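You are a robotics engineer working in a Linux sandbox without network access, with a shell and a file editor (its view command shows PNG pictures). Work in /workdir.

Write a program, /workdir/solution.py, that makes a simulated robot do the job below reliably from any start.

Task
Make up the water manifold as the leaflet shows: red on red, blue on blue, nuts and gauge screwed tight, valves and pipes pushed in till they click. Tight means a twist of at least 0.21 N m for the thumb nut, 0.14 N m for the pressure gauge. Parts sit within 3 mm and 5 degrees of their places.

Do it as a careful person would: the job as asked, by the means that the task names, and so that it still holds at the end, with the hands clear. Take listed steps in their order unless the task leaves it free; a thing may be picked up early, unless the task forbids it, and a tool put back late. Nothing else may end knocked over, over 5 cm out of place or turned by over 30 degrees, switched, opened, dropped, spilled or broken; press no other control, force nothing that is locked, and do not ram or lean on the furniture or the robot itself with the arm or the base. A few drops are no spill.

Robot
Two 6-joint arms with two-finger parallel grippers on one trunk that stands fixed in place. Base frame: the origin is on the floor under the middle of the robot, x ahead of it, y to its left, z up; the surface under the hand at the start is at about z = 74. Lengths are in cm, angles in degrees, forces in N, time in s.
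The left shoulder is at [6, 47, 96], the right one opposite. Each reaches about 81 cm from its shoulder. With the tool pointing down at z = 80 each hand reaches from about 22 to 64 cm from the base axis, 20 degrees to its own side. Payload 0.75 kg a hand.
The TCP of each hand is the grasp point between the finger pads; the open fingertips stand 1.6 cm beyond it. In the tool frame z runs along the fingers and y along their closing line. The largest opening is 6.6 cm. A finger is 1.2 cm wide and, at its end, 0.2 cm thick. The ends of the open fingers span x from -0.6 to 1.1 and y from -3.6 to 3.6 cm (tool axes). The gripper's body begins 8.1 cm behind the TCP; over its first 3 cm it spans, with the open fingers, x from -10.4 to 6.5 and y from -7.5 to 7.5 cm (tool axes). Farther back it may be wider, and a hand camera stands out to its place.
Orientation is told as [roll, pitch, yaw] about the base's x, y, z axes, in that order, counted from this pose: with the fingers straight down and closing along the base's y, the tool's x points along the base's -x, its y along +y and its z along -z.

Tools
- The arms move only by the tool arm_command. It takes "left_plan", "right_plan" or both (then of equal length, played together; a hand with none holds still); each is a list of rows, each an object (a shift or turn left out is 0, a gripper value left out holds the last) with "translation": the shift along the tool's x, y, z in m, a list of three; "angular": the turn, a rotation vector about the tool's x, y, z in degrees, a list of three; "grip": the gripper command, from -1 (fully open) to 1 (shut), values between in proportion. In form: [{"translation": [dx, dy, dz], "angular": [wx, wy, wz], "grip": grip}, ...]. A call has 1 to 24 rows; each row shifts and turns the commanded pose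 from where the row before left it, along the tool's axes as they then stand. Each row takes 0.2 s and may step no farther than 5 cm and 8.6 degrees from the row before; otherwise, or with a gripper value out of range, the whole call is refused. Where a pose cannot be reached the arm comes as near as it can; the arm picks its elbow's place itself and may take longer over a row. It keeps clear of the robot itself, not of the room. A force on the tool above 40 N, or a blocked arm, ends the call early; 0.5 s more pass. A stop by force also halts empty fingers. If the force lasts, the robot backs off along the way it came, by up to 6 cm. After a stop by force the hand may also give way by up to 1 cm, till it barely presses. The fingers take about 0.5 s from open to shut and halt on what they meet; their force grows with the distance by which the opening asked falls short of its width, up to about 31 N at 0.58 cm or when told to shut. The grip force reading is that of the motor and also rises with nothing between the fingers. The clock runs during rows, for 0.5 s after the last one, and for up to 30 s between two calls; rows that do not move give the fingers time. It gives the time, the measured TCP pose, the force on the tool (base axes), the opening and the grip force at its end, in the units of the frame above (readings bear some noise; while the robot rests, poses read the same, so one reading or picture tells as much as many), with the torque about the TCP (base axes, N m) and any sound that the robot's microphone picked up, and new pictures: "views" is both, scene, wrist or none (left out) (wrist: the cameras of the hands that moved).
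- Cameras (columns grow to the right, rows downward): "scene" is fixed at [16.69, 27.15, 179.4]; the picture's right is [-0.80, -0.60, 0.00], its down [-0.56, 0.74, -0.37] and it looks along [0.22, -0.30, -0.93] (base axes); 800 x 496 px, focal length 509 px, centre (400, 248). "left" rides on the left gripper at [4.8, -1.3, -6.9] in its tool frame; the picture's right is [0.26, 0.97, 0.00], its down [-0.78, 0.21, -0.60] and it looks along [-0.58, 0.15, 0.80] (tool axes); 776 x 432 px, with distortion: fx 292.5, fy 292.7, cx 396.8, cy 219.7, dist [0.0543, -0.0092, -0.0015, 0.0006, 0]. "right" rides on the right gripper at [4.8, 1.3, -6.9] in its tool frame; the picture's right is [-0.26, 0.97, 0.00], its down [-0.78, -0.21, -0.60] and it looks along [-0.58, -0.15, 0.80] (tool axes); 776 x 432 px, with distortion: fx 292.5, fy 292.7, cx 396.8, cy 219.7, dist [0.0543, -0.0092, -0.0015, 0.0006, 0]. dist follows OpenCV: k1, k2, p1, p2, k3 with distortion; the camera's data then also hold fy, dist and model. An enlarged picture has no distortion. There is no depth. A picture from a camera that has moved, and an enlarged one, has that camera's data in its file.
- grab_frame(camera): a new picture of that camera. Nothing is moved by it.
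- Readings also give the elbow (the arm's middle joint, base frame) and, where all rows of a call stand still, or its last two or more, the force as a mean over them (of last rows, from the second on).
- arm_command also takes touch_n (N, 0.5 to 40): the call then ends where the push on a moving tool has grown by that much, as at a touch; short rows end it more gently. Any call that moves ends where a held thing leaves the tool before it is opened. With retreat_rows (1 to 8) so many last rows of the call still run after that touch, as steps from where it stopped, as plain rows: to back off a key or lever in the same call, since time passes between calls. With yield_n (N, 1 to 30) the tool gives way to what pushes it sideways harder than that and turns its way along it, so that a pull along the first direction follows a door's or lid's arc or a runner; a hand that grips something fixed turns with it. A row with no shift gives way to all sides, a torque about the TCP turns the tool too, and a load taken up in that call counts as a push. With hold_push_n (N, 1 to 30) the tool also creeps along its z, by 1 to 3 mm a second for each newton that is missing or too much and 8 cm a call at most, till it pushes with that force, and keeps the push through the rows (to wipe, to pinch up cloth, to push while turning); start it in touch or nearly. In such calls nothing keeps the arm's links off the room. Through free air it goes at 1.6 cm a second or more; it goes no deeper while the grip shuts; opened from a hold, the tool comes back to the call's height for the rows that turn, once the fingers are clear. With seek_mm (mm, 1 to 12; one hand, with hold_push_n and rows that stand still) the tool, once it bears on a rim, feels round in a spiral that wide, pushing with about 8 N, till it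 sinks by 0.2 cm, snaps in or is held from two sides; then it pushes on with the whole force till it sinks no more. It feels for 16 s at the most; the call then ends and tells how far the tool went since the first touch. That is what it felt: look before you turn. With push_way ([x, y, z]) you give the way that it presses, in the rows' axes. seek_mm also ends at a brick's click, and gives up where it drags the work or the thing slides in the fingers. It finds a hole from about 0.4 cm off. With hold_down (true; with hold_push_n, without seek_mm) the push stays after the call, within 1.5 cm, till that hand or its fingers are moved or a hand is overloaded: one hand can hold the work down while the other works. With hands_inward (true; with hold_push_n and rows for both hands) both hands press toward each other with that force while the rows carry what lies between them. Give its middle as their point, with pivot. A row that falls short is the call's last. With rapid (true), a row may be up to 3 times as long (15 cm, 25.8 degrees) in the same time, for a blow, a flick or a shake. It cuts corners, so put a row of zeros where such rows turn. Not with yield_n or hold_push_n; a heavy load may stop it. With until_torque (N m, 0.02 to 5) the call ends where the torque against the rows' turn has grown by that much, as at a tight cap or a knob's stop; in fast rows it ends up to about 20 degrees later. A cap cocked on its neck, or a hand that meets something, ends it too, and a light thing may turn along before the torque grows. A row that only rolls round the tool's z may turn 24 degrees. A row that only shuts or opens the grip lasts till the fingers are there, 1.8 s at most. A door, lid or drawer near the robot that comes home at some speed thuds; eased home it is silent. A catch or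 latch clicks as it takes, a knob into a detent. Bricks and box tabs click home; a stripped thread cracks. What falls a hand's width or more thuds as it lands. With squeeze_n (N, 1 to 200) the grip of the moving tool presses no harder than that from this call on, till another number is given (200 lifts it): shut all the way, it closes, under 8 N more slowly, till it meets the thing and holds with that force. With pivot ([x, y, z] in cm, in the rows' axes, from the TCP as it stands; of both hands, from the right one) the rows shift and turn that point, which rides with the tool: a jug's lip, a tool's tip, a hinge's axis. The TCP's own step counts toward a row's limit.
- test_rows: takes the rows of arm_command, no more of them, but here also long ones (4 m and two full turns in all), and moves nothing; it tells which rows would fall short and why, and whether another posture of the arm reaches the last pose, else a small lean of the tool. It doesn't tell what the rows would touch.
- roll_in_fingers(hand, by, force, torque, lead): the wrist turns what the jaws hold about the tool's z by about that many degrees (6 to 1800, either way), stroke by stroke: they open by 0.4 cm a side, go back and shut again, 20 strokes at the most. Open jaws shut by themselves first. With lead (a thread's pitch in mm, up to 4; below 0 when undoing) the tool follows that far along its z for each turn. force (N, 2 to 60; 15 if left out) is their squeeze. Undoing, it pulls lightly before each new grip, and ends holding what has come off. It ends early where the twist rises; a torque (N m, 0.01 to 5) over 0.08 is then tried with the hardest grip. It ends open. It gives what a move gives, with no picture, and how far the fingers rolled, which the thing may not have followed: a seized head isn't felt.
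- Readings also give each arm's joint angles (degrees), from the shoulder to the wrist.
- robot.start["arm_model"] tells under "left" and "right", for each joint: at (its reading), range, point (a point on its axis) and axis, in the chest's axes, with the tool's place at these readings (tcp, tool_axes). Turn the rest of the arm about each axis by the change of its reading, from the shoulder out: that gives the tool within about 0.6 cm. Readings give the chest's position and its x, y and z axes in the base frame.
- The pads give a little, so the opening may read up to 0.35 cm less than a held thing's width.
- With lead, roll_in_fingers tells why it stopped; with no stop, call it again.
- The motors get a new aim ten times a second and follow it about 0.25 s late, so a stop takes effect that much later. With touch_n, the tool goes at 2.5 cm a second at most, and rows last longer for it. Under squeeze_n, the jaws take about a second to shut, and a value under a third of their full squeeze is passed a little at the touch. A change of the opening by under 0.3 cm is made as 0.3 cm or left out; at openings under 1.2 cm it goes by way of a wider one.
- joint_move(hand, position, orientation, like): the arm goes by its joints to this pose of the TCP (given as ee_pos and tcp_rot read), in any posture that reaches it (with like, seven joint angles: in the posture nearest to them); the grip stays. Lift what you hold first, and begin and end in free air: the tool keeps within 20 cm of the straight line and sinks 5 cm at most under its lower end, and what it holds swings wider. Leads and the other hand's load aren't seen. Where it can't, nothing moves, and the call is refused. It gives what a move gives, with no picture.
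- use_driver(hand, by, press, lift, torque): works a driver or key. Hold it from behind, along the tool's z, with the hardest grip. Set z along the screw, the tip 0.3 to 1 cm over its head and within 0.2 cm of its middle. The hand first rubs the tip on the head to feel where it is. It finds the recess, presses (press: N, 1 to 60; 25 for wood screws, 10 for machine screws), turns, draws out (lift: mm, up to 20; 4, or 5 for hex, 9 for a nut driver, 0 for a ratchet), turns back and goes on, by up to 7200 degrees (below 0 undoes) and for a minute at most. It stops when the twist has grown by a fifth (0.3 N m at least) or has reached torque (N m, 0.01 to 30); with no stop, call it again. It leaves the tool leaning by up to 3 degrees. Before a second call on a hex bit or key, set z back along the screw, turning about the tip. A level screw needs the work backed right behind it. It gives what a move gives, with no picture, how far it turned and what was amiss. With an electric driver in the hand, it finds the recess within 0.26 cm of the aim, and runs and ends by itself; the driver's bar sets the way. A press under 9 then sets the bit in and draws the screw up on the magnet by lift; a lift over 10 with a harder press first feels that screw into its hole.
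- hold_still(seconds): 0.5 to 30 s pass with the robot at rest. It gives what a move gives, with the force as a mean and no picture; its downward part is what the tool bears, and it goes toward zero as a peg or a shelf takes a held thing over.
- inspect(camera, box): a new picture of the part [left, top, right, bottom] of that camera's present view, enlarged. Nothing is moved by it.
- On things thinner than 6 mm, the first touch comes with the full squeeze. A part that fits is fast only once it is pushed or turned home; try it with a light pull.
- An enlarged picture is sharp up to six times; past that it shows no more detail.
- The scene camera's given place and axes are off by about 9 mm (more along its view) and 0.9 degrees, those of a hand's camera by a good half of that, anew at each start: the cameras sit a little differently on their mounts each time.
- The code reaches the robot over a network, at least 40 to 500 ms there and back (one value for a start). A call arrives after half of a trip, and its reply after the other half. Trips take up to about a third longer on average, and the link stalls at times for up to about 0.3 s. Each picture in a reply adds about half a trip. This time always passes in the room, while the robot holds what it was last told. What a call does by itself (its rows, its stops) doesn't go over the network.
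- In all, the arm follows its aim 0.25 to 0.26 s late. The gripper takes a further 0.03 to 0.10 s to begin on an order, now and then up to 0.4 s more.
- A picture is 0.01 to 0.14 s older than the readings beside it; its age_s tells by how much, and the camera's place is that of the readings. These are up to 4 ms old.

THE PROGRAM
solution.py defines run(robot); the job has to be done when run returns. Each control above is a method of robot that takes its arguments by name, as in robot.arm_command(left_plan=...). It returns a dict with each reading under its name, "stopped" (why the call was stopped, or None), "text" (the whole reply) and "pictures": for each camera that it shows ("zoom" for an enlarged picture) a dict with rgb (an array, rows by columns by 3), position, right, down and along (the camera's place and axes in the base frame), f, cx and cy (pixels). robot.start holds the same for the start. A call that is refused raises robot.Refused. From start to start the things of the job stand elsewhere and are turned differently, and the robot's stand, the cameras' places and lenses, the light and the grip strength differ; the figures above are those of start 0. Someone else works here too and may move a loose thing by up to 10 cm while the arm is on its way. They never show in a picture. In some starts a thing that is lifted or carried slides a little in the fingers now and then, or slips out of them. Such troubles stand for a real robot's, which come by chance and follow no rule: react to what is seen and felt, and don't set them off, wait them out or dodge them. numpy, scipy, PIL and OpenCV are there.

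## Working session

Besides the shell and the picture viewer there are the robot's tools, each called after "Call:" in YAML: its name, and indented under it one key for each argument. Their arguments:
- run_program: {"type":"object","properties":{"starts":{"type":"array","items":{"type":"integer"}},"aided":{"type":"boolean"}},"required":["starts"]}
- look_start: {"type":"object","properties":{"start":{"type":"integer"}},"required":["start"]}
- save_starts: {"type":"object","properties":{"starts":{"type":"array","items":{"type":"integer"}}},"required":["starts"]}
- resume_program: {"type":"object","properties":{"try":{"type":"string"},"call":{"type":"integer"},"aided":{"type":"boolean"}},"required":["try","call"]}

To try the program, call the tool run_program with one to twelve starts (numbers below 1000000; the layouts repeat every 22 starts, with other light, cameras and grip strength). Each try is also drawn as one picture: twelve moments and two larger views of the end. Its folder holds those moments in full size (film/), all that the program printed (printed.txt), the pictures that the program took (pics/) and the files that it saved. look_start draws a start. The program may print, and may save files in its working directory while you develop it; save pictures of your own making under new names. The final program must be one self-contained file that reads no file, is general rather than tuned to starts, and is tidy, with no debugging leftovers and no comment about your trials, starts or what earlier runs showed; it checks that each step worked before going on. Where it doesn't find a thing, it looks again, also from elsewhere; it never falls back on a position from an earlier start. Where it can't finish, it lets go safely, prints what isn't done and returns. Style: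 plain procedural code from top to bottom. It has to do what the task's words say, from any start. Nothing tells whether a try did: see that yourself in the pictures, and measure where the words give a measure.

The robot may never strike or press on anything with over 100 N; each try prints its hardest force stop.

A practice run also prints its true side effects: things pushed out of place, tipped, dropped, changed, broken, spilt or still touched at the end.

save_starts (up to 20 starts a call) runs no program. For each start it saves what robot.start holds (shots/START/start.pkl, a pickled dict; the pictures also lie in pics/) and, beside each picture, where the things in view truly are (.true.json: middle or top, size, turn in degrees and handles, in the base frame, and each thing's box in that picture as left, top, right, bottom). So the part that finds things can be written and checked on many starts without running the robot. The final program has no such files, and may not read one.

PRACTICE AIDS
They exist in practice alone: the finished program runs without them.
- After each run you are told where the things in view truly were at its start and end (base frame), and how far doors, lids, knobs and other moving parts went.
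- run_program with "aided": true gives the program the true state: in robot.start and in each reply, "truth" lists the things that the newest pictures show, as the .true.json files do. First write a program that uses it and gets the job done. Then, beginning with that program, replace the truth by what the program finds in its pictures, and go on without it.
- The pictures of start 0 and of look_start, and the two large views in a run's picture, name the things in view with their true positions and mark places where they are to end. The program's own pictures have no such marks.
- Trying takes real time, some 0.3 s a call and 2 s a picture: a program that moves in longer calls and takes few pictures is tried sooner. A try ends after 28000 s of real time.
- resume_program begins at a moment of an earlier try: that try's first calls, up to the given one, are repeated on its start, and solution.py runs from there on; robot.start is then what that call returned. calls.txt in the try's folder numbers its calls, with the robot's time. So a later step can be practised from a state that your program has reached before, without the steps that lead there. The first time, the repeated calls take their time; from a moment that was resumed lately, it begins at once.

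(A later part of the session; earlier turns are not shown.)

```bash
cd /workdir && ls && cat dev/build.sh && wc -l src/*.py && grep -c "#dbg" src/*.py && ls runs | tail -5
```

```text
dev
pics
runs
shots
solution.py
src
start0
tab.py
view
#!/bin/bash
# usage: build.sh [extra dev files...]
cd /workdir; cat src/*.py "$@" > solution.py; python3 -c "import ast;ast.parse(open('/workdir/solution.py').read())" && wc -l solution.py
    93 src/a_geom.py
    52 src/b_arm_model.py
   121 src/c_rays.py
   202 src/d_parts.py
   217 src/e_fit.py
    98 src/g_room.py
   416 src/h_hands.py
   347 src/i_plan.py
   492 src/j_skills.py
   326 src/k_find.py
   201 src/l_board.py
   110 src/m_main.py
  2675 total
src/a_geom.py:0
src/b_arm_model.py:0
src/c_rays.py:0
src/d_parts.py:0
src/e_fit.py:0
src/g_room.py:0
src/h_hands.py:11
src/i_plan.py:0
src/j_skills.py:15
src/k_find.py:3
src/l_board.py:3
src/m_main.py:4
039_start671
039_start672
039_start675
039_start679
040_start221
```

```bash
cd /workdir && cat src/a_geom.py src/b_arm_model.py src/c_rays.py src/d_parts.py
```

```text
"""Assembles the water manifold of the leaflet with two arms.

Every part has a small solid model. The models are fitted to the edges in the pictures: in the scene camera to
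find the parts, in the hand cameras to find where the hand and the part in it truly are. Lengths are in cm.
"""
from functools import cache
from itertools import product, takewhile
from types import SimpleNamespace as Record

import cv2
import numpy as np
from numpy.linalg import inv as inverse, norm
from scipy.interpolate import interpn
from scipy.optimize import linear_sum_assignment
from scipy.sparse import csr_matrix
from scipy.sparse.csgraph import dijkstra
from scipy.spatial import ConvexHull
from scipy.spatial.transform import Rotation

# ---------------------------------------------------------------- poses

X, Y, Z = np.eye(3)


def unit(v):
    return np.asarray(v, float) / norm(v, axis=-1, keepdims=True)


def turn(vector):
    """Rotation matrix of a rotation vector in degrees."""
    return cv2.Rodrigues(np.radians(np.asarray(vector, float)))[0]


def turn_vector(rotation):
    return Rotation.from_matrix(rotation).as_rotvec(degrees=True)


def pose(position=(0, 0, 0), rotation=np.eye(3)):
    matrix = np.eye(4)
    matrix[:3, :3], matrix[:3, 3] = rotation, position
    return matrix


def flat_pose(x, y, z, yaw=0.0):
    return pose((x, y, z), turn(Z * yaw))


def apply(matrix, points):
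    return np.asarray(points) @ matrix[:3, :3].T + matrix[:3, 3]


def shifted(matrix, shift):
    return pose(matrix[:3, 3] + shift, matrix[:3, :3])


def twist_pose(twist):
    return pose(twist[:3], turn(twist[3:]))


def pose_twist(matrix):
    return np.r_[matrix[:3, 3], turn_vector(matrix[:3, :3])]


def about(frame, twist):
    """The move that shifts and turns things by a twist that is given in the frame's axes."""
    return frame @ twist_pose(twist) @ inverse(frame)


def azimuth_of(vector):
    return np.degrees(np.arctan2(vector[1], vector[0]))


def yaw_of(matrix):
    return azimuth_of(matrix[:, 0])


def wrap(angle, period=360.0):
    return (angle + period / 2) % period - period / 2


def angle_between(a, b):
    return np.degrees(np.arccos(np.clip(unit(a) @ unit(b), -1, 1)))


def gap(a, b):
    """Distance and angle between two poses."""
    return norm(a[:3, 3] - b[:3, 3]), norm(turn_vector(a[:3, :3].T @ b[:3, :3]))


def grid_over(x, y, z):
    return np.stack(np.meshgrid(x, y, z, indexing='ij'), -1).reshape(-1, 3)


# ---------------------------------------------------------------- the arm's geometry

TOOL_DOWN = np.diag([-1.0, 1.0, -1.0])
JOINT_LOW, JOINT_HIGH = np.array([-175, -104, 2, -175, -105, -175]), np.array([175, 70, 178, 175, 126, 175])
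UPPER_ARM, UPPER_BEND, FOREARM, HAND_LENGTH = 30.6, 11.3, 30.0, 20.0


def tool_rotation(azimuth, lean=0.0):
    """The tool pointing down, its camera behind it as seen along the azimuth, and its tip leaning that way."""
    return turn(Z * azimuth) @ turn(Y * -lean) @ TOOL_DOWN


def forward(shoulder, joints):
    """The tool's pose at these joint angles, and a point and the direction of each joint's axis."""
    frame, points, axes = pose(shoulder), [], []
    bends = joints + np.array([0, UPPER_BEND, -UPPER_BEND, 0, 0, 0])
    for axis, angle, length in zip((Z, Y, Y, Z, Y, Z), bends, (0, UPPER_ARM, FOREARM, 0, HAND_LENGTH, 0)):
        points.append(frame[:3, 3])
        axes.append(frame[:3, :3] @ axis)
        frame = frame @ pose(rotation=turn(axis * angle)) @ pose(Z * length)
    return frame, np.array(points), np.array(axes)


def jacobian(shoulder, joints):
    """The tool's shift and turn, in the base's axes, for one degree of each joint."""
    tool, points, axes = forward(shoulder, joints)
    return np.r_[np.radians(np.cross(axes, tool[:3, 3] - points)).T, axes.T]


def backward(shoulder, tools):
    """Joint angles (elbow up, wrist not flipped) for one tool pose or many, and the reach that is left."""
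    wrist = tools[..., :3, 3] - HAND_LENGTH * tools[..., :3, 2] - shoulder
    away = norm(wrist, axis=-1)
    waist = np.arctan2(wrist[..., 1], wrist[..., 0])
    elbow = np.arccos(np.clip((away ** 2 - UPPER_ARM ** 2 - FOREARM ** 2) / (2 * UPPER_ARM * FOREARM), -1, 1))
    upper = np.arccos(wrist[..., 2] / away) - np.arctan2(FOREARM * np.sin(elbow), UPPER_ARM + FOREARM * np.cos(elbow))
    forearm = Rotation.from_euler('ZY', np.stack([waist, upper + elbow], -1).reshape(-1, 2)).inv().as_matrix()
    rest = forearm.reshape(*waist.shape, 3, 3) @ tools[..., :3, :3]
    angles = np.stack([waist, upper, elbow, np.arctan2(rest[..., 1, 2], rest[..., 0, 2]),
                       np.arccos(np.clip(rest[..., 2, 2], -1, 1)), np.arctan2(rest[..., 2, 1], -rest[..., 2, 0])], -1)
    return np.degrees(angles) - np.array([0, UPPER_BEND, -UPPER_BEND, 0, 0, 0]), UPPER_ARM + FOREARM - away


def base_twist(start, end):
    """The shift and turn from one pose to another, in the base's axes."""
    return np.r_[end[:3, 3] - start[:3, 3], turn_vector(end[:3, :3] @ start[:3, :3].T)]


def twisted(matrix, twist):
    return pose(matrix[:3, 3] + twist[:3], turn(twist[3:]) @ matrix[:3, :3])


# ---------------------------------------------------------------- solid models

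WOOD, RED, BLUE, BRASS, COPPER, WHITE, BLACK, STEEL, HOLE, BORE, HAND, SILVER, PAPER, ANY = range(14)
ALONG_X, ALONG_Y = turn(Y * 90), turn(X * -90)


def lathe(profile, at=(0, 0, 0), axes=np.eye(3)):
    """A solid of revolution from rows (radius, height, material of the surface up to the next row)."""
    return 'lathe', pose(at, axes), profile


def prism(outline, bottom, top, material, at=(0, 0, 0), axes=np.eye(3), top_outline=None):
    low = np.c_[outline, [bottom] * len(outline)]
    high = np.c_[outline if top_outline is None else top_outline, [top] * len(outline)]
    return 'prism', pose(at, axes), (low, high, material)


def rectangle(x, y):
    return [(x[0], y[0]), (x[1], y[0]), (x[1], y[1]), (x[0], y[1])]


def box(x, y, z, material):
    return prism(rectangle(x, y), *z, material)


def polygon(sides, radius, phase=0.0):
    angles = np.radians(phase + np.arange(sides) * 360 / sides)
    return radius * np.c_[np.cos(angles), np.sin(angles)]


def steps(length, spacing=0.12):
    count = max(2, int(length / spacing + 0.37))
    return (np.arange(count) + 0.5) / count


def make_shape(solids):
    """Turns solids into surfaces for casting rays and into points along their sharp edges."""
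    bands, planes, materials, edges, corners = [], [], [], [np.zeros((0, 6))], []
    for kind, frame, data in solids:
        if kind == 'lathe':
            for (r0, z0, material), (r1, z1, _) in zip(data, data[1:]):
                bands.append([*frame[:3, 3], *frame[:3, 2], r0, z0, r1, z1 + 1e-4 * (z0 == z1), material])
            for radius, height, _ in data:
                corners += list(apply(frame, np.c_[polygon(4, radius * 1.42), [height] * 4]))
                if radius > 0:
                    angles = 2 * np.pi * steps(2 * np.pi * radius)
                    ring = np.c_[np.cos(angles), np.sin(angles), 0 * angles]
                    edges.append(np.c_[apply(frame, radius * ring + Z * height), np.cross(Z, ring) @ frame[:3, :3].T])
            continue
        low, high = apply(frame, data[0]), apply(frame, data[1])
        for starts, ends in ((low, np.roll(low, 1, 0)), (high, np.roll(high, 1, 0)), (low, high)):
            for a, b in zip(starts, ends):
                along = steps(norm(b - a))[:, None]
                edges.append(np.c_[a + along * (b - a), np.tile(unit(b - a), (len(along), 1))])
        planes.append(np.unique(ConvexHull(np.r_[low, high]).equations.round(5), axis=0))
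        materials.append(data[2])
        corners += [*low, *high]
    most = max([len(p) for p in planes], default=1)
    planes = np.array([np.resize(p, (most, 4)) for p in planes]).reshape(-1, most, 4)
    return Record(bands=np.array(bands).reshape(-1, 11), planes=planes, materials=np.array(materials, int),
                  edges=np.concatenate(edges), low=np.min(corners, 0), high=np.max(corners, 0))


def hit_shape(shape, eye, rays):
    """Distance to the first surface along each unit ray, in the shape's frame, and that surface's material."""
    distances = []
    if len(shape.bands):
        offset, axis = eye - shape.bands[:, :3], shape.bands[:, 3:6]
        r0, z0, r1, z1 = shape.bands[:, 6:10].T
        slope, height, climb = (r1 - r0) / (z1 - z0), (offset * axis).sum(1), rays @ axis.T
        radius = r0 + slope * (height - z0)
        a = 1 - climb ** 2 * (1 + slope ** 2)
        b = rays @ offset.T - climb * (height + slope * radius)
        root = np.sqrt(b * b - a * ((offset ** 2).sum(1) - height ** 2 - radius ** 2))
        both = np.stack([(-b - root) / a, (root - b) / a])
        level = height + both * climb
        distances.append(np.where((both > 0) & ((level - z0) * (level - z1) <= 0), both, np.inf).min(0))
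    if len(shape.planes):
        closing = np.einsum('kmi,ni->mnk', shape.planes[..., :3], rays, optimize=True)
        crossing = -(shape.planes[..., :3] @ eye + shape.planes[..., 3]).T[:, None] / closing
        enter = np.where(closing < 0, crossing, -np.inf).max(0)
        leave = np.where(closing >= 0, crossing, np.inf).min(0)
        distances.append(np.where((enter < leave) & (enter > 0), enter, np.inf))
    distances = np.concatenate(distances, 1)
    first = distances.argmin(1)
    return distances[np.arange(len(rays)), first], np.r_[shape.bands[:, 10].astype(int), shape.materials][first]


def cast(things, eye, rays):
    """Distance, material and index of the first thing along each unit ray from the eye."""
    distance, material, owner = np.full(len(rays), np.inf), np.full(len(rays), ANY), np.full(len(rays), -1)
    with np.errstate(divide='ignore', invalid='ignore'):
        for index, thing in enumerate(things):
            local_eye, local = apply(inverse(thing.pose), eye), thing.pose[:3, :3].T @ rays.T
            a, b = (thing.shape.low - local_eye)[:, None] / local, (thing.shape.high - local_eye)[:, None] / local
            enter, leave = np.minimum(a, b).max(0), np.maximum(a, b).min(0)
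            near = np.flatnonzero((enter <= leave) & (leave > 0) & (enter < distance))
            if len(near):
                found, surface = hit_shape(thing.shape, local_eye, local.T[near])
                nearer = found < distance[near]
                near = near[nearer]
                distance[near], material[near], owner[near] = found[nearer], surface[nearer], index
    return distance, material, owner


def outline_points(thing, eye):
    """Points and tangents along a thing's sharp edges and along the silhouettes of its cylinders."""
    local_eye, rows = apply(inverse(thing.pose), eye), [thing.shape.edges]
    for band in thing.shape.bands:
        centre, axis, (r0, z0, r1, z1) = band[:3], band[3:6], band[6:10]
        across = local_eye - centre - axis * ((local_eye - centre) @ axis)
        away = norm(across)
        if r0 == r1 and away > r0 * 1.05:
            along = (z0 + steps(abs(z1 - z0)) * (z1 - z0))[:, None] * axis + centre
            for side in (-1, 1):
                out = (across * r0 + side * np.sqrt(away ** 2 - r0 ** 2) * np.cross(axis, across)) / away ** 2
                rows.append(np.c_[along + r0 * out, np.tile(axis, (len(along), 1))])
    rows = np.concatenate(rows)
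    return apply(thing.pose, rows[:, :3]), rows[:, 3:] @ thing.pose[:3, :3].T


# ---------------------------------------------------------------- the kit and the hand

TABLE, TRAY_HEIGHT, BOARD_HEIGHT = 74.0, 2.4, 2.0
STUD_X, ROW_Y, STUD_TOP, BLOCK_HEIGHT = 12.8, 5.5, 8.7, 4.1
PORT_X, GAUGE_X, PORT_TOP, GAUGE_PORT_TOP, VALVE_TOP, SOCKET_DEPTH = (-2.9, 2.9, 8.7), -8.7, 6.0, 5.2, 7.6, 2.0
HANDLE_DIP = 16.0
SIDE = {RED: -1, BLUE: 1}
SUNK = {'valve': 2.0, 'pipe': 2.1, 'gauge': 1.0}
BASES = ('board', 'tray', 'leaflet')
TIGHT = {'nut': 0.21, 'gauge': 0.14}
NAMES = {RED: 'red ', BLUE: 'blue ', None: ''}


def socket(bottom, top, at=(0, 0, 0)):
    return lathe([(1.2, bottom, BRASS), (1.2, top - 0.55, SILVER), (1.27, top - 0.55, SILVER), (1.27, top - 0.12, SILVER),
                  (1.2, top - 0.12, BRASS), (1.2, top, BRASS), (0.95, top, BRASS), (0.8, top - 0.15, BORE),
                  (0.8, top - SOCKET_DEPTH, BORE), (0, top - SOCKET_DEPTH, BORE)], at)


def dark_hole(radius, x, y, top):
    return lathe([(radius, top + 0.01, HOLE), (0, top + 0.01, HOLE)], (x, y, 0))


def board_solids(_):
    top = BOARD_HEIGHT
    solids = [box((-16.5, 16.5), (-10, 10), (0, top), WOOD)]
    solids += [box((-10, 10), (side * 3.125, side * 7.875), (top, top + 0.02), colour) for colour, side in SIDE.items()]
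    for x in (-STUD_X, STUD_X):
        solids += [lathe([(0.35, top, ANY), (0.35, STUD_TOP - 1.35, STEEL), (0.38, STUD_TOP - 1.3, STEEL),
                          (0.38, STUD_TOP - 0.2, STEEL), (0.27, STUD_TOP, STEEL), (0, STUD_TOP, STEEL)], (x, 0, 0)),
                   prism(polygon(6, 0.68), top, top + 0.6, ANY, (x, 0, 0))]
        for y in (-ROW_Y, ROW_Y):
            for side in (-1, 1):
                solids += [box((x - 1.52, x + 1.52), (y + side * 1.67, y + side * 2.0), (top, top + 0.94), BLACK),
                           box((x + side * 1.18, x + side * 1.52), (y - 2.0, y + 2.0), (top, top + 0.94), BLACK)]
    return solids


def header_solids(colour):
    axis = (0, 0, 2.6)
    solids = [lathe([(1.2, -11.75, COPPER), (1.2, 11.75, COPPER)], axis, ALONG_X),
              lathe([(1.1, 13.85, colour), (1.1, 16.1, colour), (0, 16.1, colour)], axis, ALONG_X),
              prism(polygon(6, 1.25, 30), -14.7, -13.85, BRASS, axis, ALONG_X)]
    for x in (-STUD_X, STUD_X):
        solids += [box((x - 1.06, x + 1.06), (-1.55, 1.55), (0, BLOCK_HEIGHT), colour),
                   lathe([(0.3, BLOCK_HEIGHT, colour), (0.3, 4.6, colour), (0.15, 4.8, colour), (0, 4.8, colour)], (x, 0, 0))]
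    solids += [socket(3.2, PORT_TOP, (x, 0, 0)) for x in PORT_X]
    if colour == RED:
        return solids + [prism(polygon(6, 1.1, 30), 3.4, 5.1, BRASS, (GAUGE_X, 0, 0))]
    top = GAUGE_PORT_TOP
    return solids + [lathe([(1.07, 3.2, BRASS), (1.07, top, BRASS), (0.77, top, BRASS), (0.65, top - 0.12, BORE),
                            (0.65, top - 1.2, BORE), (0, top - 1.2, BORE)], (GAUGE_X, 0, 0))]


def body_solids(colour):
    return [lathe([(0, 0, COPPER), (0.75, 0, COPPER), (0.75, 2.0, COPPER)]), prism(polygon(6, 1.2), 2.0, 3.2, BRASS),
            lathe([(1.2, 3.2, BRASS), (1.2, 3.64, colour), (1.2, 4.55, BRASS)]), socket(4.55, VALVE_TOP),
            lathe([(0.47, -1.9, BRASS), (0.47, -1.1, BRASS)], (0, 0, 4.1), ALONG_Y)]


def handle_solids(colour):
    return [box((-0.6, 0.6), (-2.4, -1.9), (2.68, 5.9), colour)]


def valve_solids(colour):
    return body_solids(colour) + handle_solids(colour)


def pipe_solids(colour):
    return [lathe([(0, 0, colour), (0.75, 0, colour), (0.75, 8.86, WHITE), (0.92, 8.86, WHITE), (0.92, 10, WHITE), (0, 10, WHITE)])]


def nut_solids(_):
    return [lathe([(0.42, 0, BRASS), (0.85, 0, BRASS), (0.85, 0.5, BLACK), (1.51, 0.5, BLACK), (1.51, 1.55, BLACK),
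                   (1.39, 1.7, BLACK), (0, 1.7, BLACK)]), dark_hole(0.42, 0, 0, -0.02)]


def bar_solids(_):
    holes = ((0.4, -ROW_Y), (0.46, 0), (0.4, ROW_Y))
    return [box((-1.2, 1.2), (-6.8, 6.8), (0, 1.2), STEEL)] + [dark_hole(r, 0, y, top) for r, y in holes for top in (-0.02, 1.2)]


def gauge_solids(_):
    return [lathe([(0, 0, BRASS), (0.54, 0, BRASS), (0.61, 0.07, BRASS), (0.61, 1.0, BRASS), (0.86, 1.0, BRASS),
                   (0.86, 2.17, BLACK), (2.25, 2.17, BLACK), (2.45, 2.37, BLACK), (2.45, 4.2, BLACK), (2.35, 4.3, BLACK),
                   (2.2, 4.31, WHITE), (0, 4.31, WHITE)])]


def tray_slots(colour):
    """Where a tray holds its parts, seen from its header's place: kind, pose, and whether it is a hole."""
    side, top = SIDE[colour], TRAY_HEIGHT
    slots = [('header', flat_pose(0, 0, top), False), ('bar', flat_pose(7.7, side * 11.5, top), False),
             ('nut', flat_pose(14, side * 9, top), False)]
    for x in (-12, -5.5, 1):
        slots += [('valve', flat_pose(x, side * 17, 0.4, -90), True), ('pipe', flat_pose(x, side * 10, 0.3), True)]
    return slots + [('gauge', flat_pose(14, side * 17, top - 1.0), True)] * (colour == BLUE)


def tray_solids(colour):
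    holes = [dark_hole(0.65 if kind == 'gauge' else 0.85, *slot[:2, 3], TRAY_HEIGHT)
             for kind, slot, hole in tray_slots(colour) if hole]
    return [box((-16.2, 16.8), (SIDE[colour] * -2.7, SIDE[colour] * 20.2), (0, TRAY_HEIGHT), WOOD)] + holes


def leaflet_solids(_):
    return [prism(rectangle((0, 0.3), (-21, 21)), 0, 26, PAPER, top_outline=rectangle((15.3, 15.6), (-21, 21))),
            box((0, 19), (-20, 20), (0, 0.3), PAPER)]


def table_solids(_):
    return [box((20, 110), (-85, 85), (-3, 0), WOOD)]


# A finger's cross-sections from its tip back: z, its least and greatest x, and its inner and outer face.
FINGER = np.array([(1.6, -0.16, 0.82, 0, 0.15), (-3.2, -1.89, 1.82, 0.46, 2.1), (-3.8, -2.1, 2.2, 0.52, 2.2),
                   (-4.6, -2.4, 3.0, 0.6, 2.6), (-5.9, -2.7, 3.0, 0.7, 2.6), (-8.1, -2.3, 2.5, 0.7, 2.6)])
PAD, CAMERA = np.array([0.2, 0, 0.7]), np.array([4.8, 0, -6.9])


def link_solids(size):
    radius, length = size
    return [lathe([(0, -4, HAND), (radius, -4, HAND), (radius, length + 2, HAND), (0, length + 2, HAND)])]


def finger_solids(side, tip_material=HAND):
    outlines = [rectangle(row[1:3], side * row[3:]) for row in FINGER]
    return [prism(outlines[i], FINGER[i, 0], FINGER[i + 1, 0], HAND if i else tip_material, top_outline=outlines[i + 1])
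            for i in range(len(FINGER) - 1)]


SOLIDS = {'board': board_solids, 'header': header_solids, 'valve': valve_solids, 'pipe': pipe_solids, 'nut': nut_solids,
          'bar': bar_solids, 'gauge': gauge_solids, 'tray': tray_solids, 'leaflet': leaflet_solids, 'table': table_solids,
          'valve body': body_solids, 'handle': handle_solids, 'link': link_solids, 'finger': finger_solids,
          'fingertip': lambda side: finger_solids(side, BLACK)}


@cache
def shape_of(kind, colour):
    return make_shape(SOLIDS[kind](colour))


def make_thing(kind, colour=None, at=np.eye(4)):
    """A thing in the room. It rests on its base, if it has one, and moves with that."""
    return Record(kind=kind, colour=colour, shape=shape_of(kind, colour), pose=at, attitude=np.eye(3), base=None,
                  depth=0.0, seat=None, lost=False)


def name_of(thing):
    return NAMES[thing.colour] + thing.kind


def centre_of(thing):
    return apply(thing.pose, (thing.shape.low + thing.shape.high) / 2)


def root_of(thing):
    return thing if thing.base is None else root_of(thing.base)


def is_lost(thing):
    return thing.lost or (thing.base is not None and is_lost(thing.base))


def lift_off(thing):
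    """Notes that a thing no longer rests where it did."""
    if thing.seat:
        thing.seat.part, thing.seat.fast, thing.seat.done = None, False, False
    thing.base, thing.seat = None, None


def lose(thing):
    """Notes that a thing has to be looked for, unless it is fast in its seat."""
    if not (thing.seat and thing.seat.fast):
        lift_off(thing)
        thing.lost = True


def come_to_rest(part, place):
    """Notes on what a part rests, how deep in it, and which way up."""
    part.base, part.depth, part.attitude, part.seat = place.base, place.depth, part.pose[:3, :3], place.seat
    if place.seat:
        place.seat.part = part


def rolled_down(at):
    """A lying valve's pose once it has rolled till its handle touches the ground."""
    dip = np.degrees(np.arctan2(at[2, 1], abs(at[2, 0])))
    return at @ flat_pose(0, 0, 0, np.copysign(1, at[2, 0]) * (dip - HANDLE_DIP))


def of_kind(job, kind):
    return [thing for thing in job.things if thing.kind == kind]


def index_of(things, thing):
    return next(index for index, other in enumerate(things) if other is thing)


def without(things, left_out):
    return [thing for thing in things if not any(thing is other for other in left_out)]
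```

```bash
cd /workdir && cat src/e_fit.py src/g_room.py
```

```text
# ---------------------------------------------------------------- fitting models to pictures

# For each material: its usual colour, and how much its lightness and its two hues vary (on a log scale).
LOOKS = {WOOD: ((186, 157, 121), (0.28, 0.04, 0.05)), RED: ((190, 60, 58), (0.3, 0.2, 0.1)),
         BLUE: ((60, 98, 180), (0.3, 0.13, 0.13)), BRASS: ((160, 120, 45), (0.45, 0.11, 0.2)),
         COPPER: ((172, 95, 55), (0.4, 0.16, 0.13)), WHITE: ((235, 235, 232), (0.22, 0.04, 0.04)),
         BLACK: ((50, 49, 48), (0.3, 0.05, 0.05)), STEEL: ((175, 173, 170), (0.4, 0.05, 0.05)),
         HOLE: ((50, 38, 27), (0.33, 0.1, 0.1)), BORE: ((72, 42, 8), (0.3, 0.13, 0.2)),
         HAND: ((50, 50, 50), (0.3, 0.05, 0.05)), SILVER: ((200, 190, 175), (0.35, 0.06, 0.08)),
         PAPER: ((188, 182, 172), (0.3, 0.04, 0.05)), ANY: ((186, 157, 121), (0.5, 0.2, 0.2))}
MODEL_FLAW = 0.025


def colour_features(rgb):
    """Lightness and two hues on a log scale, so that an edge looks alike in any light."""
    mix = np.array([[1 / 3, 1 / 3, 1 / 3], [1, -1, 0], [0, 1, -1]], np.float32)
    return np.log(np.asarray(rgb, np.float32) + 25) @ mix.T


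COLOUR = colour_features([LOOKS[m][0] for m in sorted(LOOKS)])
SPREAD = np.array([LOOKS[m][1] for m in sorted(LOOKS)])


def make_view(picture):
    """A pinhole view of a picture that the robot sent."""
    rgb, f, cx, cy = picture['rgb'], picture['f'], picture['cx'], picture['cy']
    valid = np.ones(rgb.shape[:2], np.uint8)
    if picture.get('dist') is not None:
        real = np.array([[f, 0, cx - 0.5], [0, picture.get('fy', f), cy - 0.5], [0, 0, 1]])
        ideal = np.array([[f, 0, cx - 0.5], [0, f, cy - 0.5], [0, 0, 1]])
        maps = cv2.initUndistortRectifyMap(real, np.array(picture['dist']), None, ideal, rgb.shape[1::-1], cv2.CV_32FC1)
        rgb = cv2.remap(rgb, *maps, cv2.INTER_LINEAR, borderMode=cv2.BORDER_REPLICATE)
        valid = cv2.remap(valid, *maps, cv2.INTER_NEAREST)
    axes = Rotation.from_matrix(np.c_[picture['right'], picture['down'], picture['along']]).as_matrix()
    return Record(rgb=rgb, features=colour_features(rgb), f=f, centre=np.array([cx - 0.5, cy - 0.5]),
                  pose=pose(picture['position'], axes), valid=valid)


def project(view, points):
    local = apply(inverse(view.pose), points)
    return view.centre + view.f * local[..., :2] / np.maximum(local[..., 2:], 1e-3)


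def pixel_rays(view, pixels):
    return unit(np.c_[(pixels - view.centre) / view.f, np.ones(len(pixels))]) @ view.pose[:3, :3].T


def in_view(view, pixels, margin=3):
    size = np.array(view.valid.shape[::-1])
    inside = ((pixels >= margin) & (pixels < size - margin)).all(-1)
    cell = np.clip(pixels, 0, size - 1).astype(int)
    return inside & (view.valid[cell[..., 1], cell[..., 0]] > 0)


def look_up(image, pixels):
    grid = np.ascontiguousarray(pixels, np.float32)
    return cv2.remap(image, grid, None, cv2.INTER_LINEAR, borderMode=cv2.BORDER_REPLICATE)


def visible_edges(view, group, others, most=1500, spacing=2.5):
    """Where the group's models say that one material meets another in the view, and how that edge should look."""
    eye, things = view.pose[:3, 3], list(group) + list(others)
    outlines = [outline_points(thing, eye) for thing in group]
    points, tangents = (np.concatenate(rows) for rows in zip(*outlines))
    owner = np.repeat(np.arange(len(group)), [len(rows[0]) for rows in outlines])
    pixels = project(view, points)
    along = project(view, points + 0.12 * tangents) - pixels
    length = norm(along, axis=1) + 1e-9
    normals = np.c_[along[:, 1], -along[:, 0]] / length[:, None]
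    share = np.minimum(length / spacing, 1) * in_view(view, pixels) * ((points - eye) @ view.pose[:3, 2] > 2)
    weight = np.bincount(owner, share, len(group))[owner] + 100
    share *= np.minimum(4 * most / weight ** 0.6 / max((share / weight ** 0.6).sum(), 1e-3), 1)
    keep = np.flatnonzero(np.diff(np.floor(np.cumsum(share)), prepend=0) > 0)

    def beside(offset):
        both = np.r_[pixels[keep] + offset * normals[keep], pixels[keep] - offset * normals[keep]]
        return [values.reshape(2, -1) for values in cast(things, eye, pixel_rays(view, both))]

    distance, sides, hit = beside(0.25)
    away = norm(points[keep] - eye, axis=1)
    good = (sides[0] != sides[1]) & ((sides != HAND).all(0) | (sides == WHITE).any(0)) & (hit == owner[keep]).any(0)
    good &= np.abs(distance.min(0) - away) < 0.15 + np.sqrt(away / view.f)
    keep, sides = keep[good], sides[:, good]
    good = (beside(1.8)[1] == sides).all(0)
    keep, sides = keep[good], sides[:, good]
    step = COLOUR[sides[0]] - COLOUR[sides[1]]
    weights = step / (SPREAD[sides[0]] ** 2 + SPREAD[sides[1]] ** 2 + np.array([0.1, 0.05, 0.05]) ** 2)
    contrast = (weights * step).sum(1)
    good = contrast > 1.5
    keep, weights = keep[good], weights[good] / contrast[good, None]
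    return Record(points=points[keep], pixels=pixels[keep], normals=normals[keep], weights=weights.astype(np.float32),
                  owner=owner[keep], index=keep, sides=sides[:, good])


def pixel_motion(view, points, frame):
    """How far each point moves in the picture for a unit of each shift and turn about the frame."""
    local = apply(inverse(view.pose), points)
    by_point = np.zeros((len(points), 2, 3))
    by_point[:, 0, 0] = by_point[:, 1, 1] = 1
    by_point[:, :, 2] = -local[:, :2] / local[:, 2:]
    by_point = by_point * (view.f / local[:, 2, None, None]) @ view.pose[:3, :3].T
    turns = [np.radians(np.cross(axis, points - frame[:3, 3])) for axis in frame[:3, :3].T]
    return np.concatenate([by_point @ frame[:3, :3], by_point @ np.stack(turns, 2)], 2)


def gradient_images(view, pixels, margin, blur):
    """The smoothed colour gradients around the pixels, scaled so that a full step reads 1, and their corner."""
    low = np.maximum(pixels.min(0) - margin, 0).astype(int)
    high = (pixels.max(0) + margin + 2).astype(int)
    smooth = cv2.GaussianBlur(view.features[low[1]:high[1], low[0]:high[0]], (0, 0), blur)
    scale = 2.5 * np.hypot(blur, 0.9) / 2
    return [cv2.Sobel(smooth, cv2.CV_32F, *order, ksize=1, scale=scale) for order in ((1, 0), (0, 1))], low


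def edge_strength(gradients, corner, pixels, normals, weights):
    """How much the picture looks like the expected edge at pixels (edges by trials by 2)."""
    across = sum(look_up(image, pixels - corner) * normals[:, axis, None, None].astype(np.float32)
                 for axis, image in enumerate(gradients))
    return np.einsum('ntc,nc->nt', across, weights)


def search(view, edges, members, free):
    """The amount of a freedom that lays its things' edges best on the picture, by narrowing random trials."""
    chosen = np.flatnonzero(members[edges.owner])
    size = free.spread.shape[1]
    if len(chosen) < 12:
        return np.zeros(size)
    chosen = chosen[np.linspace(0, len(chosen) - 1, min(260, len(chosen))).astype(int)]
    pixels, normals, weights = edges.pixels[chosen], edges.normals[chosen], edges.weights[chosen]
    motion = pixel_motion(view, edges.points[chosen], free.frame) @ free.spread
    random = np.random.default_rng(0)
    reach = np.sqrt(np.median((motion ** 2).sum((1, 2))))
    trials, blur = random.normal(size=(400 * size, size)), reach / 3.5
    trials[0] = 0
    while True:
        blur = max(blur, 1.0)
        gradients, corner = gradient_images(view, pixels, 3 * reach + 8, blur)
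        moved = pixels[:, None] + np.einsum('nij,tj->nti', motion, trials, optimize=True)
        strength = edge_strength(gradients, corner, moved, normals, weights)
        score = np.clip(strength, -0.15, 0.6).mean(0) - 0.004 * (trials ** 2).sum(1)
        best = trials[np.argsort(-score)[:25]]
        if blur <= 1.0:
            return best[0]
        blur /= 1.45
        sharpness = np.einsum('nij,nik->jk', motion, motion) / len(motion) / (0.7 * blur) ** 2 + 5 * np.eye(size)
        trials = np.r_[best, np.repeat(best, 24, 0) + random.multivariate_normal(np.zeros(size), inverse(sharpness), 600)]


def edge_offsets(view, edges, reach):
    """For each edge point, the offsets along its normal at which the picture has such an edge, and their strengths."""
    offsets = np.arange(-reach - 0.5, reach + 0.6, 0.5)
    gradients, corner = gradient_images(view, edges.pixels, reach + 6, 0.8)
    line = edges.pixels[:, None] + offsets[None, :, None] * edges.normals[:, None]
    strength = edge_strength(gradients, corner, line, edges.normals, edges.weights)
    before, middle, after = strength[:, :-2], strength[:, 1:-1], strength[:, 2:]
    peak = (middle >= before) & (middle > after) & (middle > 0.2)
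    fine = 0.25 * (before - after) / np.minimum(before - 2 * middle + after, -1e-6)
    return offsets[1:-1] + np.where(peak, fine, 0), np.where(peak, np.minimum(middle, 0.8), 0)


def freedom(things, frame, spread):
    """Things that may move as one body; spread holds the likely shifts and turns about the frame."""
    spread = np.diag(spread) if np.ndim(spread) == 1 else spread
    return Record(things=things, frame=frame, spread=spread[:, spread.any(0)])


def fit(view, things, freedoms, others=(), wide=(), most=1500):
    """Moves the things within their freedoms, the first outermost, till their edges fit the view.

    The freedoms listed in wide are searched first. The result tells each freedom's move and what stays uncertain
    of the first, and for each thing its pose, the number of its edge points in view and the share that was found.
    """
    members = np.array([[any(thing is member for member in free.things) for thing in things] for free in freedoms])
    ends = np.cumsum([free.spread.shape[1] for free in freedoms])
    parts = [slice(end - free.spread.shape[1], end) for end, free in zip(ends, freedoms)]
    amount, normal = np.zeros(ends[-1]), np.eye(ends[-1])
    counts, found = np.zeros(len(things)), np.zeros(len(things))

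    def placed():
        moves = [about(free.frame, free.spread @ amount[part]) for free, part in zip(freedoms, parts)]
        poses = np.array([thing.pose for thing in things])
        for move, inside in zip(moves[::-1], members[::-1]):
            poses[inside] = move @ poses[inside]
        return moves, poses

    def edges_now():
        return visible_edges(view, [Record(shape=thing.shape, pose=at) for thing, at in zip(things, placed()[1])], others, most)

    for index in wide:
        amount[parts[index]] = search(view, edges_now(), members[index], freedoms[index])
    for widths in ((3.0, 2.0, 1.5, 1.0), (1.5, 1.0, 0.8, 0.8)):
        edges = edges_now()
        if len(edges.points) < 12:
            break
        offsets, strengths = edge_offsets(view, edges, 2.5 * widths[0])
        slope = np.zeros((len(offsets), len(amount)))
        for free, part, inside, move in zip(freedoms, parts, members[:, edges.owner], placed()[0]):
            frame = pose(apply(move, free.frame[:3, 3]), free.frame[:3, :3])
            motion = pixel_motion(view, edges.points[inside], frame) @ free.spread
            slope[inside, part] = np.einsum('ni,nij->nj', edges.normals[inside], motion)
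        change = np.zeros(len(amount))
        flaw = MODEL_FLAW * view.f / norm(edges.points - view.pose[:3, 3], axis=1, keepdims=True)
        for width in np.hypot(np.repeat(widths, 2)[:, None, None], flaw):
            match = strengths * np.exp(-0.5 * ((offsets - (slope @ change)[:, None]) / width) ** 2)
            match /= (match.sum(1, keepdims=True) + 0.08) * (2 * width) ** 2
            normal = slope.T @ (slope * match.sum(1)[:, None]) + np.eye(len(amount))
            change = np.linalg.solve(normal, slope.T @ (match * offsets).sum(1) - amount)
        amount += change
        hit = ((np.abs(offsets - (slope @ change)[:, None]) < 1.2 + flaw) & (strengths > 0)).any(1)
        counts, found = np.bincount(edges.owner, minlength=len(things)), np.bincount(edges.owner, hit, len(things))
    moves, poses = placed()
    spread = freedoms[0].spread
    return Record(moves=moves, poses=poses, counts=counts, shares=found / np.maximum(counts, 1), count=counts.sum(),
                  share=found.sum() / max(counts.sum(), 1), strain=norm(amount[parts[0]]),
                  covariance=spread @ inverse(normal)[parts[0], parts[0]] @ spread.T)


# ---------------------------------------------------------------- free space

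CELL = 0.25
# The boxes of the gripper's body in the tool's frame: rail, camera, motor block and wrist.
HAND_BOXES = (((-2.2, 2.2), (-7.5, 7.5), (-9.3, -6.7)), ((2.2, 6.3), (-2.3, 2.3), (-8.7, -6.5)),
              ((-10.4, -2), (-2.4, 2.4), (-13, -8.7)), ((-3.2, 3.2), (-3.2, 3.2), (-23, -9.3)))
# Balls round the hand (x, y, z in the tool's frame, and radius) that the robot keeps off its own stand.
GUARD_BALLS = np.array([(0, 0, 0, 7.3), (0, 0, -9, 9.3), (-8, 0, -11, 6.1), (0, 0, -20, 6.5)])


def box_corners(thing):
    return apply(thing.pose, list(product(*zip(thing.shape.low, thing.shape.high))))


def make_room(things):
    """The things' heights as seen from above and, at each level, how far each spot lies beside what is higher."""
    things = [thing for thing in things if thing.kind != 'table']
    corners = np.concatenate([box_corners(thing) for thing in things] or [np.zeros((1, 3))])
    origin = np.r_[corners.min(0)[:2] - 5, TABLE]
    tops = np.full(((corners.max(0) + 5 - origin)[:2] / CELL).astype(int), TABLE)
    for thing in things:
        cells = ((box_corners(thing) - origin)[:, :2] / CELL).astype(int)
        x, y = np.mgrid[cells[:, 0].min():cells[:, 0].max() + 1, cells[:, 1].min():cells[:, 1].max() + 1].reshape(2, -1)
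        eye = centre_of(thing) + Z * 400
        rays = unit(np.c_[origin[:2] + (np.c_[x, y] + 0.5) * CELL, np.full(len(x), eye[2] - 400)] - eye)
        tops[x, y] = np.maximum(tops[x, y], eye[2] + cast([thing], eye, rays)[0] * rays[:, 2])
    beside = [np.zeros(tops.shape, np.uint8)]
    for level in np.arange(TABLE, tops.max() + 2 * CELL, CELL):
        free = cv2.distanceTransform((tops < level + 0.05).astype(np.uint8), cv2.DIST_L2, 5)
        beside.append((np.clip(free, 0.5, 25) * 10 - 5).astype(np.uint8))
    return Record(origin=origin, tops=tops, beside=np.array(beside))


def top_at(room, points):
    cells = np.clip(((points[..., :2] - room.origin[:2]) / CELL).astype(int), 0, np.array(room.tops.shape) - 1)
    return room.tops[cells[..., 0], cells[..., 1]]


def clearance(room, points, radii=0.0):
    """The least sideways gap between balls at these points and the things in the room; 0 or less where they touch."""
    cells = (points - room.origin) / CELL
    cells[..., 2] += 1 - radii / CELL
    x, y, z = (np.clip(cells[..., axis].astype(int), 0, size - 1) for axis, size in enumerate(np.roll(room.beside.shape, -1)))
    return (room.beside[z, x, y] * (CELL / 10) - radii).min(-1)


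def spread_out(poses, points):
    """The points as they lie at each of the poses."""
    return points @ np.swapaxes(poses[..., :3, :3], -1, -2) + poses[..., None, :3, 3]


def finger_section(z):
    """The least and greatest x of a finger, and its inner and outer face, at these z."""
    return [np.interp(-z, -FINGER[:, 0], column) for column in FINGER[:, 1:].T]


@cache
def hand_balls():
    """Points all over the shut hand in the tool's frame, each with a radius and with the way it moves as the hand opens."""
    rows = []
    for z in np.r_[np.arange(1.6, -2.0, -0.5), np.arange(-2.2, -7.5, -0.9)]:
        x0, x1, inner, outer = finger_section(z)
        rows += [(x, side * y, z, max(0, -0.05 * z), side / 2) for x in np.linspace(x0, x1, 4) for y in (inner, outer) for side in (-1, 1)]
    for limits in HAND_BOXES:
        axes = [np.linspace(low + 0.3, high - 0.3, int((high - low) / 1.9) + 2) for low, high in limits]
        rows += [(*point, 0.8, 0) for point in product(*axes) if any(value in axis[[0, -1]] for value, axis in zip(point, axes))]
    return np.array(rows)


def hand_clearance(room, tools, openings):
    """The gap between the room's things and the hand, at each of these tool poses."""
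    balls = hand_balls()
    spread = tools[:, None, :3, 1] * np.reshape(openings, (-1, 1, 1)) * balls[:, 4:]
    return clearance(room, spread_out(tools, balls[:, :3]) + spread, balls[:, 3])


def arm_clearance(room, arm, tools, openings):
    """The gap between the room's things and the hand with its forearm."""
    wrists = tools[:, :3, 3] - HAND_LENGTH * tools[:, :3, 2]
    forearms = wrists[:, None] + unit(arm.shoulder - wrists)[:, None] * np.arange(0, 25, 4)[:, None]
    return np.minimum(hand_clearance(room, tools, openings), clearance(room, forearms, 3.5))


def stand_clearance(arm, tools):
    """The gap between the hand and the robot's stand, which is a beam with a column under the shoulder."""
    x, y, z = np.moveaxis(spread_out(tools, GUARD_BALLS[:, :3]) - arm.shoulder, -1, 0)
    beam = np.hypot(np.maximum(x - 9.2, 0), np.maximum(z + 15.1, 0))
    column = np.hypot(np.maximum(np.hypot(x, y) - 7.2, 0), np.maximum(z + 6, 0))
    return (np.minimum(beam, column) - GUARD_BALLS[:, 3]).min(-1)


@cache
def skin_of(kind, colour):
    """Points all over a thing, in its own frame."""
    points = np.concatenate([outline_points(make_thing(kind, colour), eye)[0] for eye in 300 * np.eye(3)])
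    return points[np.unique(np.round(points / 0.6), axis=0, return_index=True)[1]]
```

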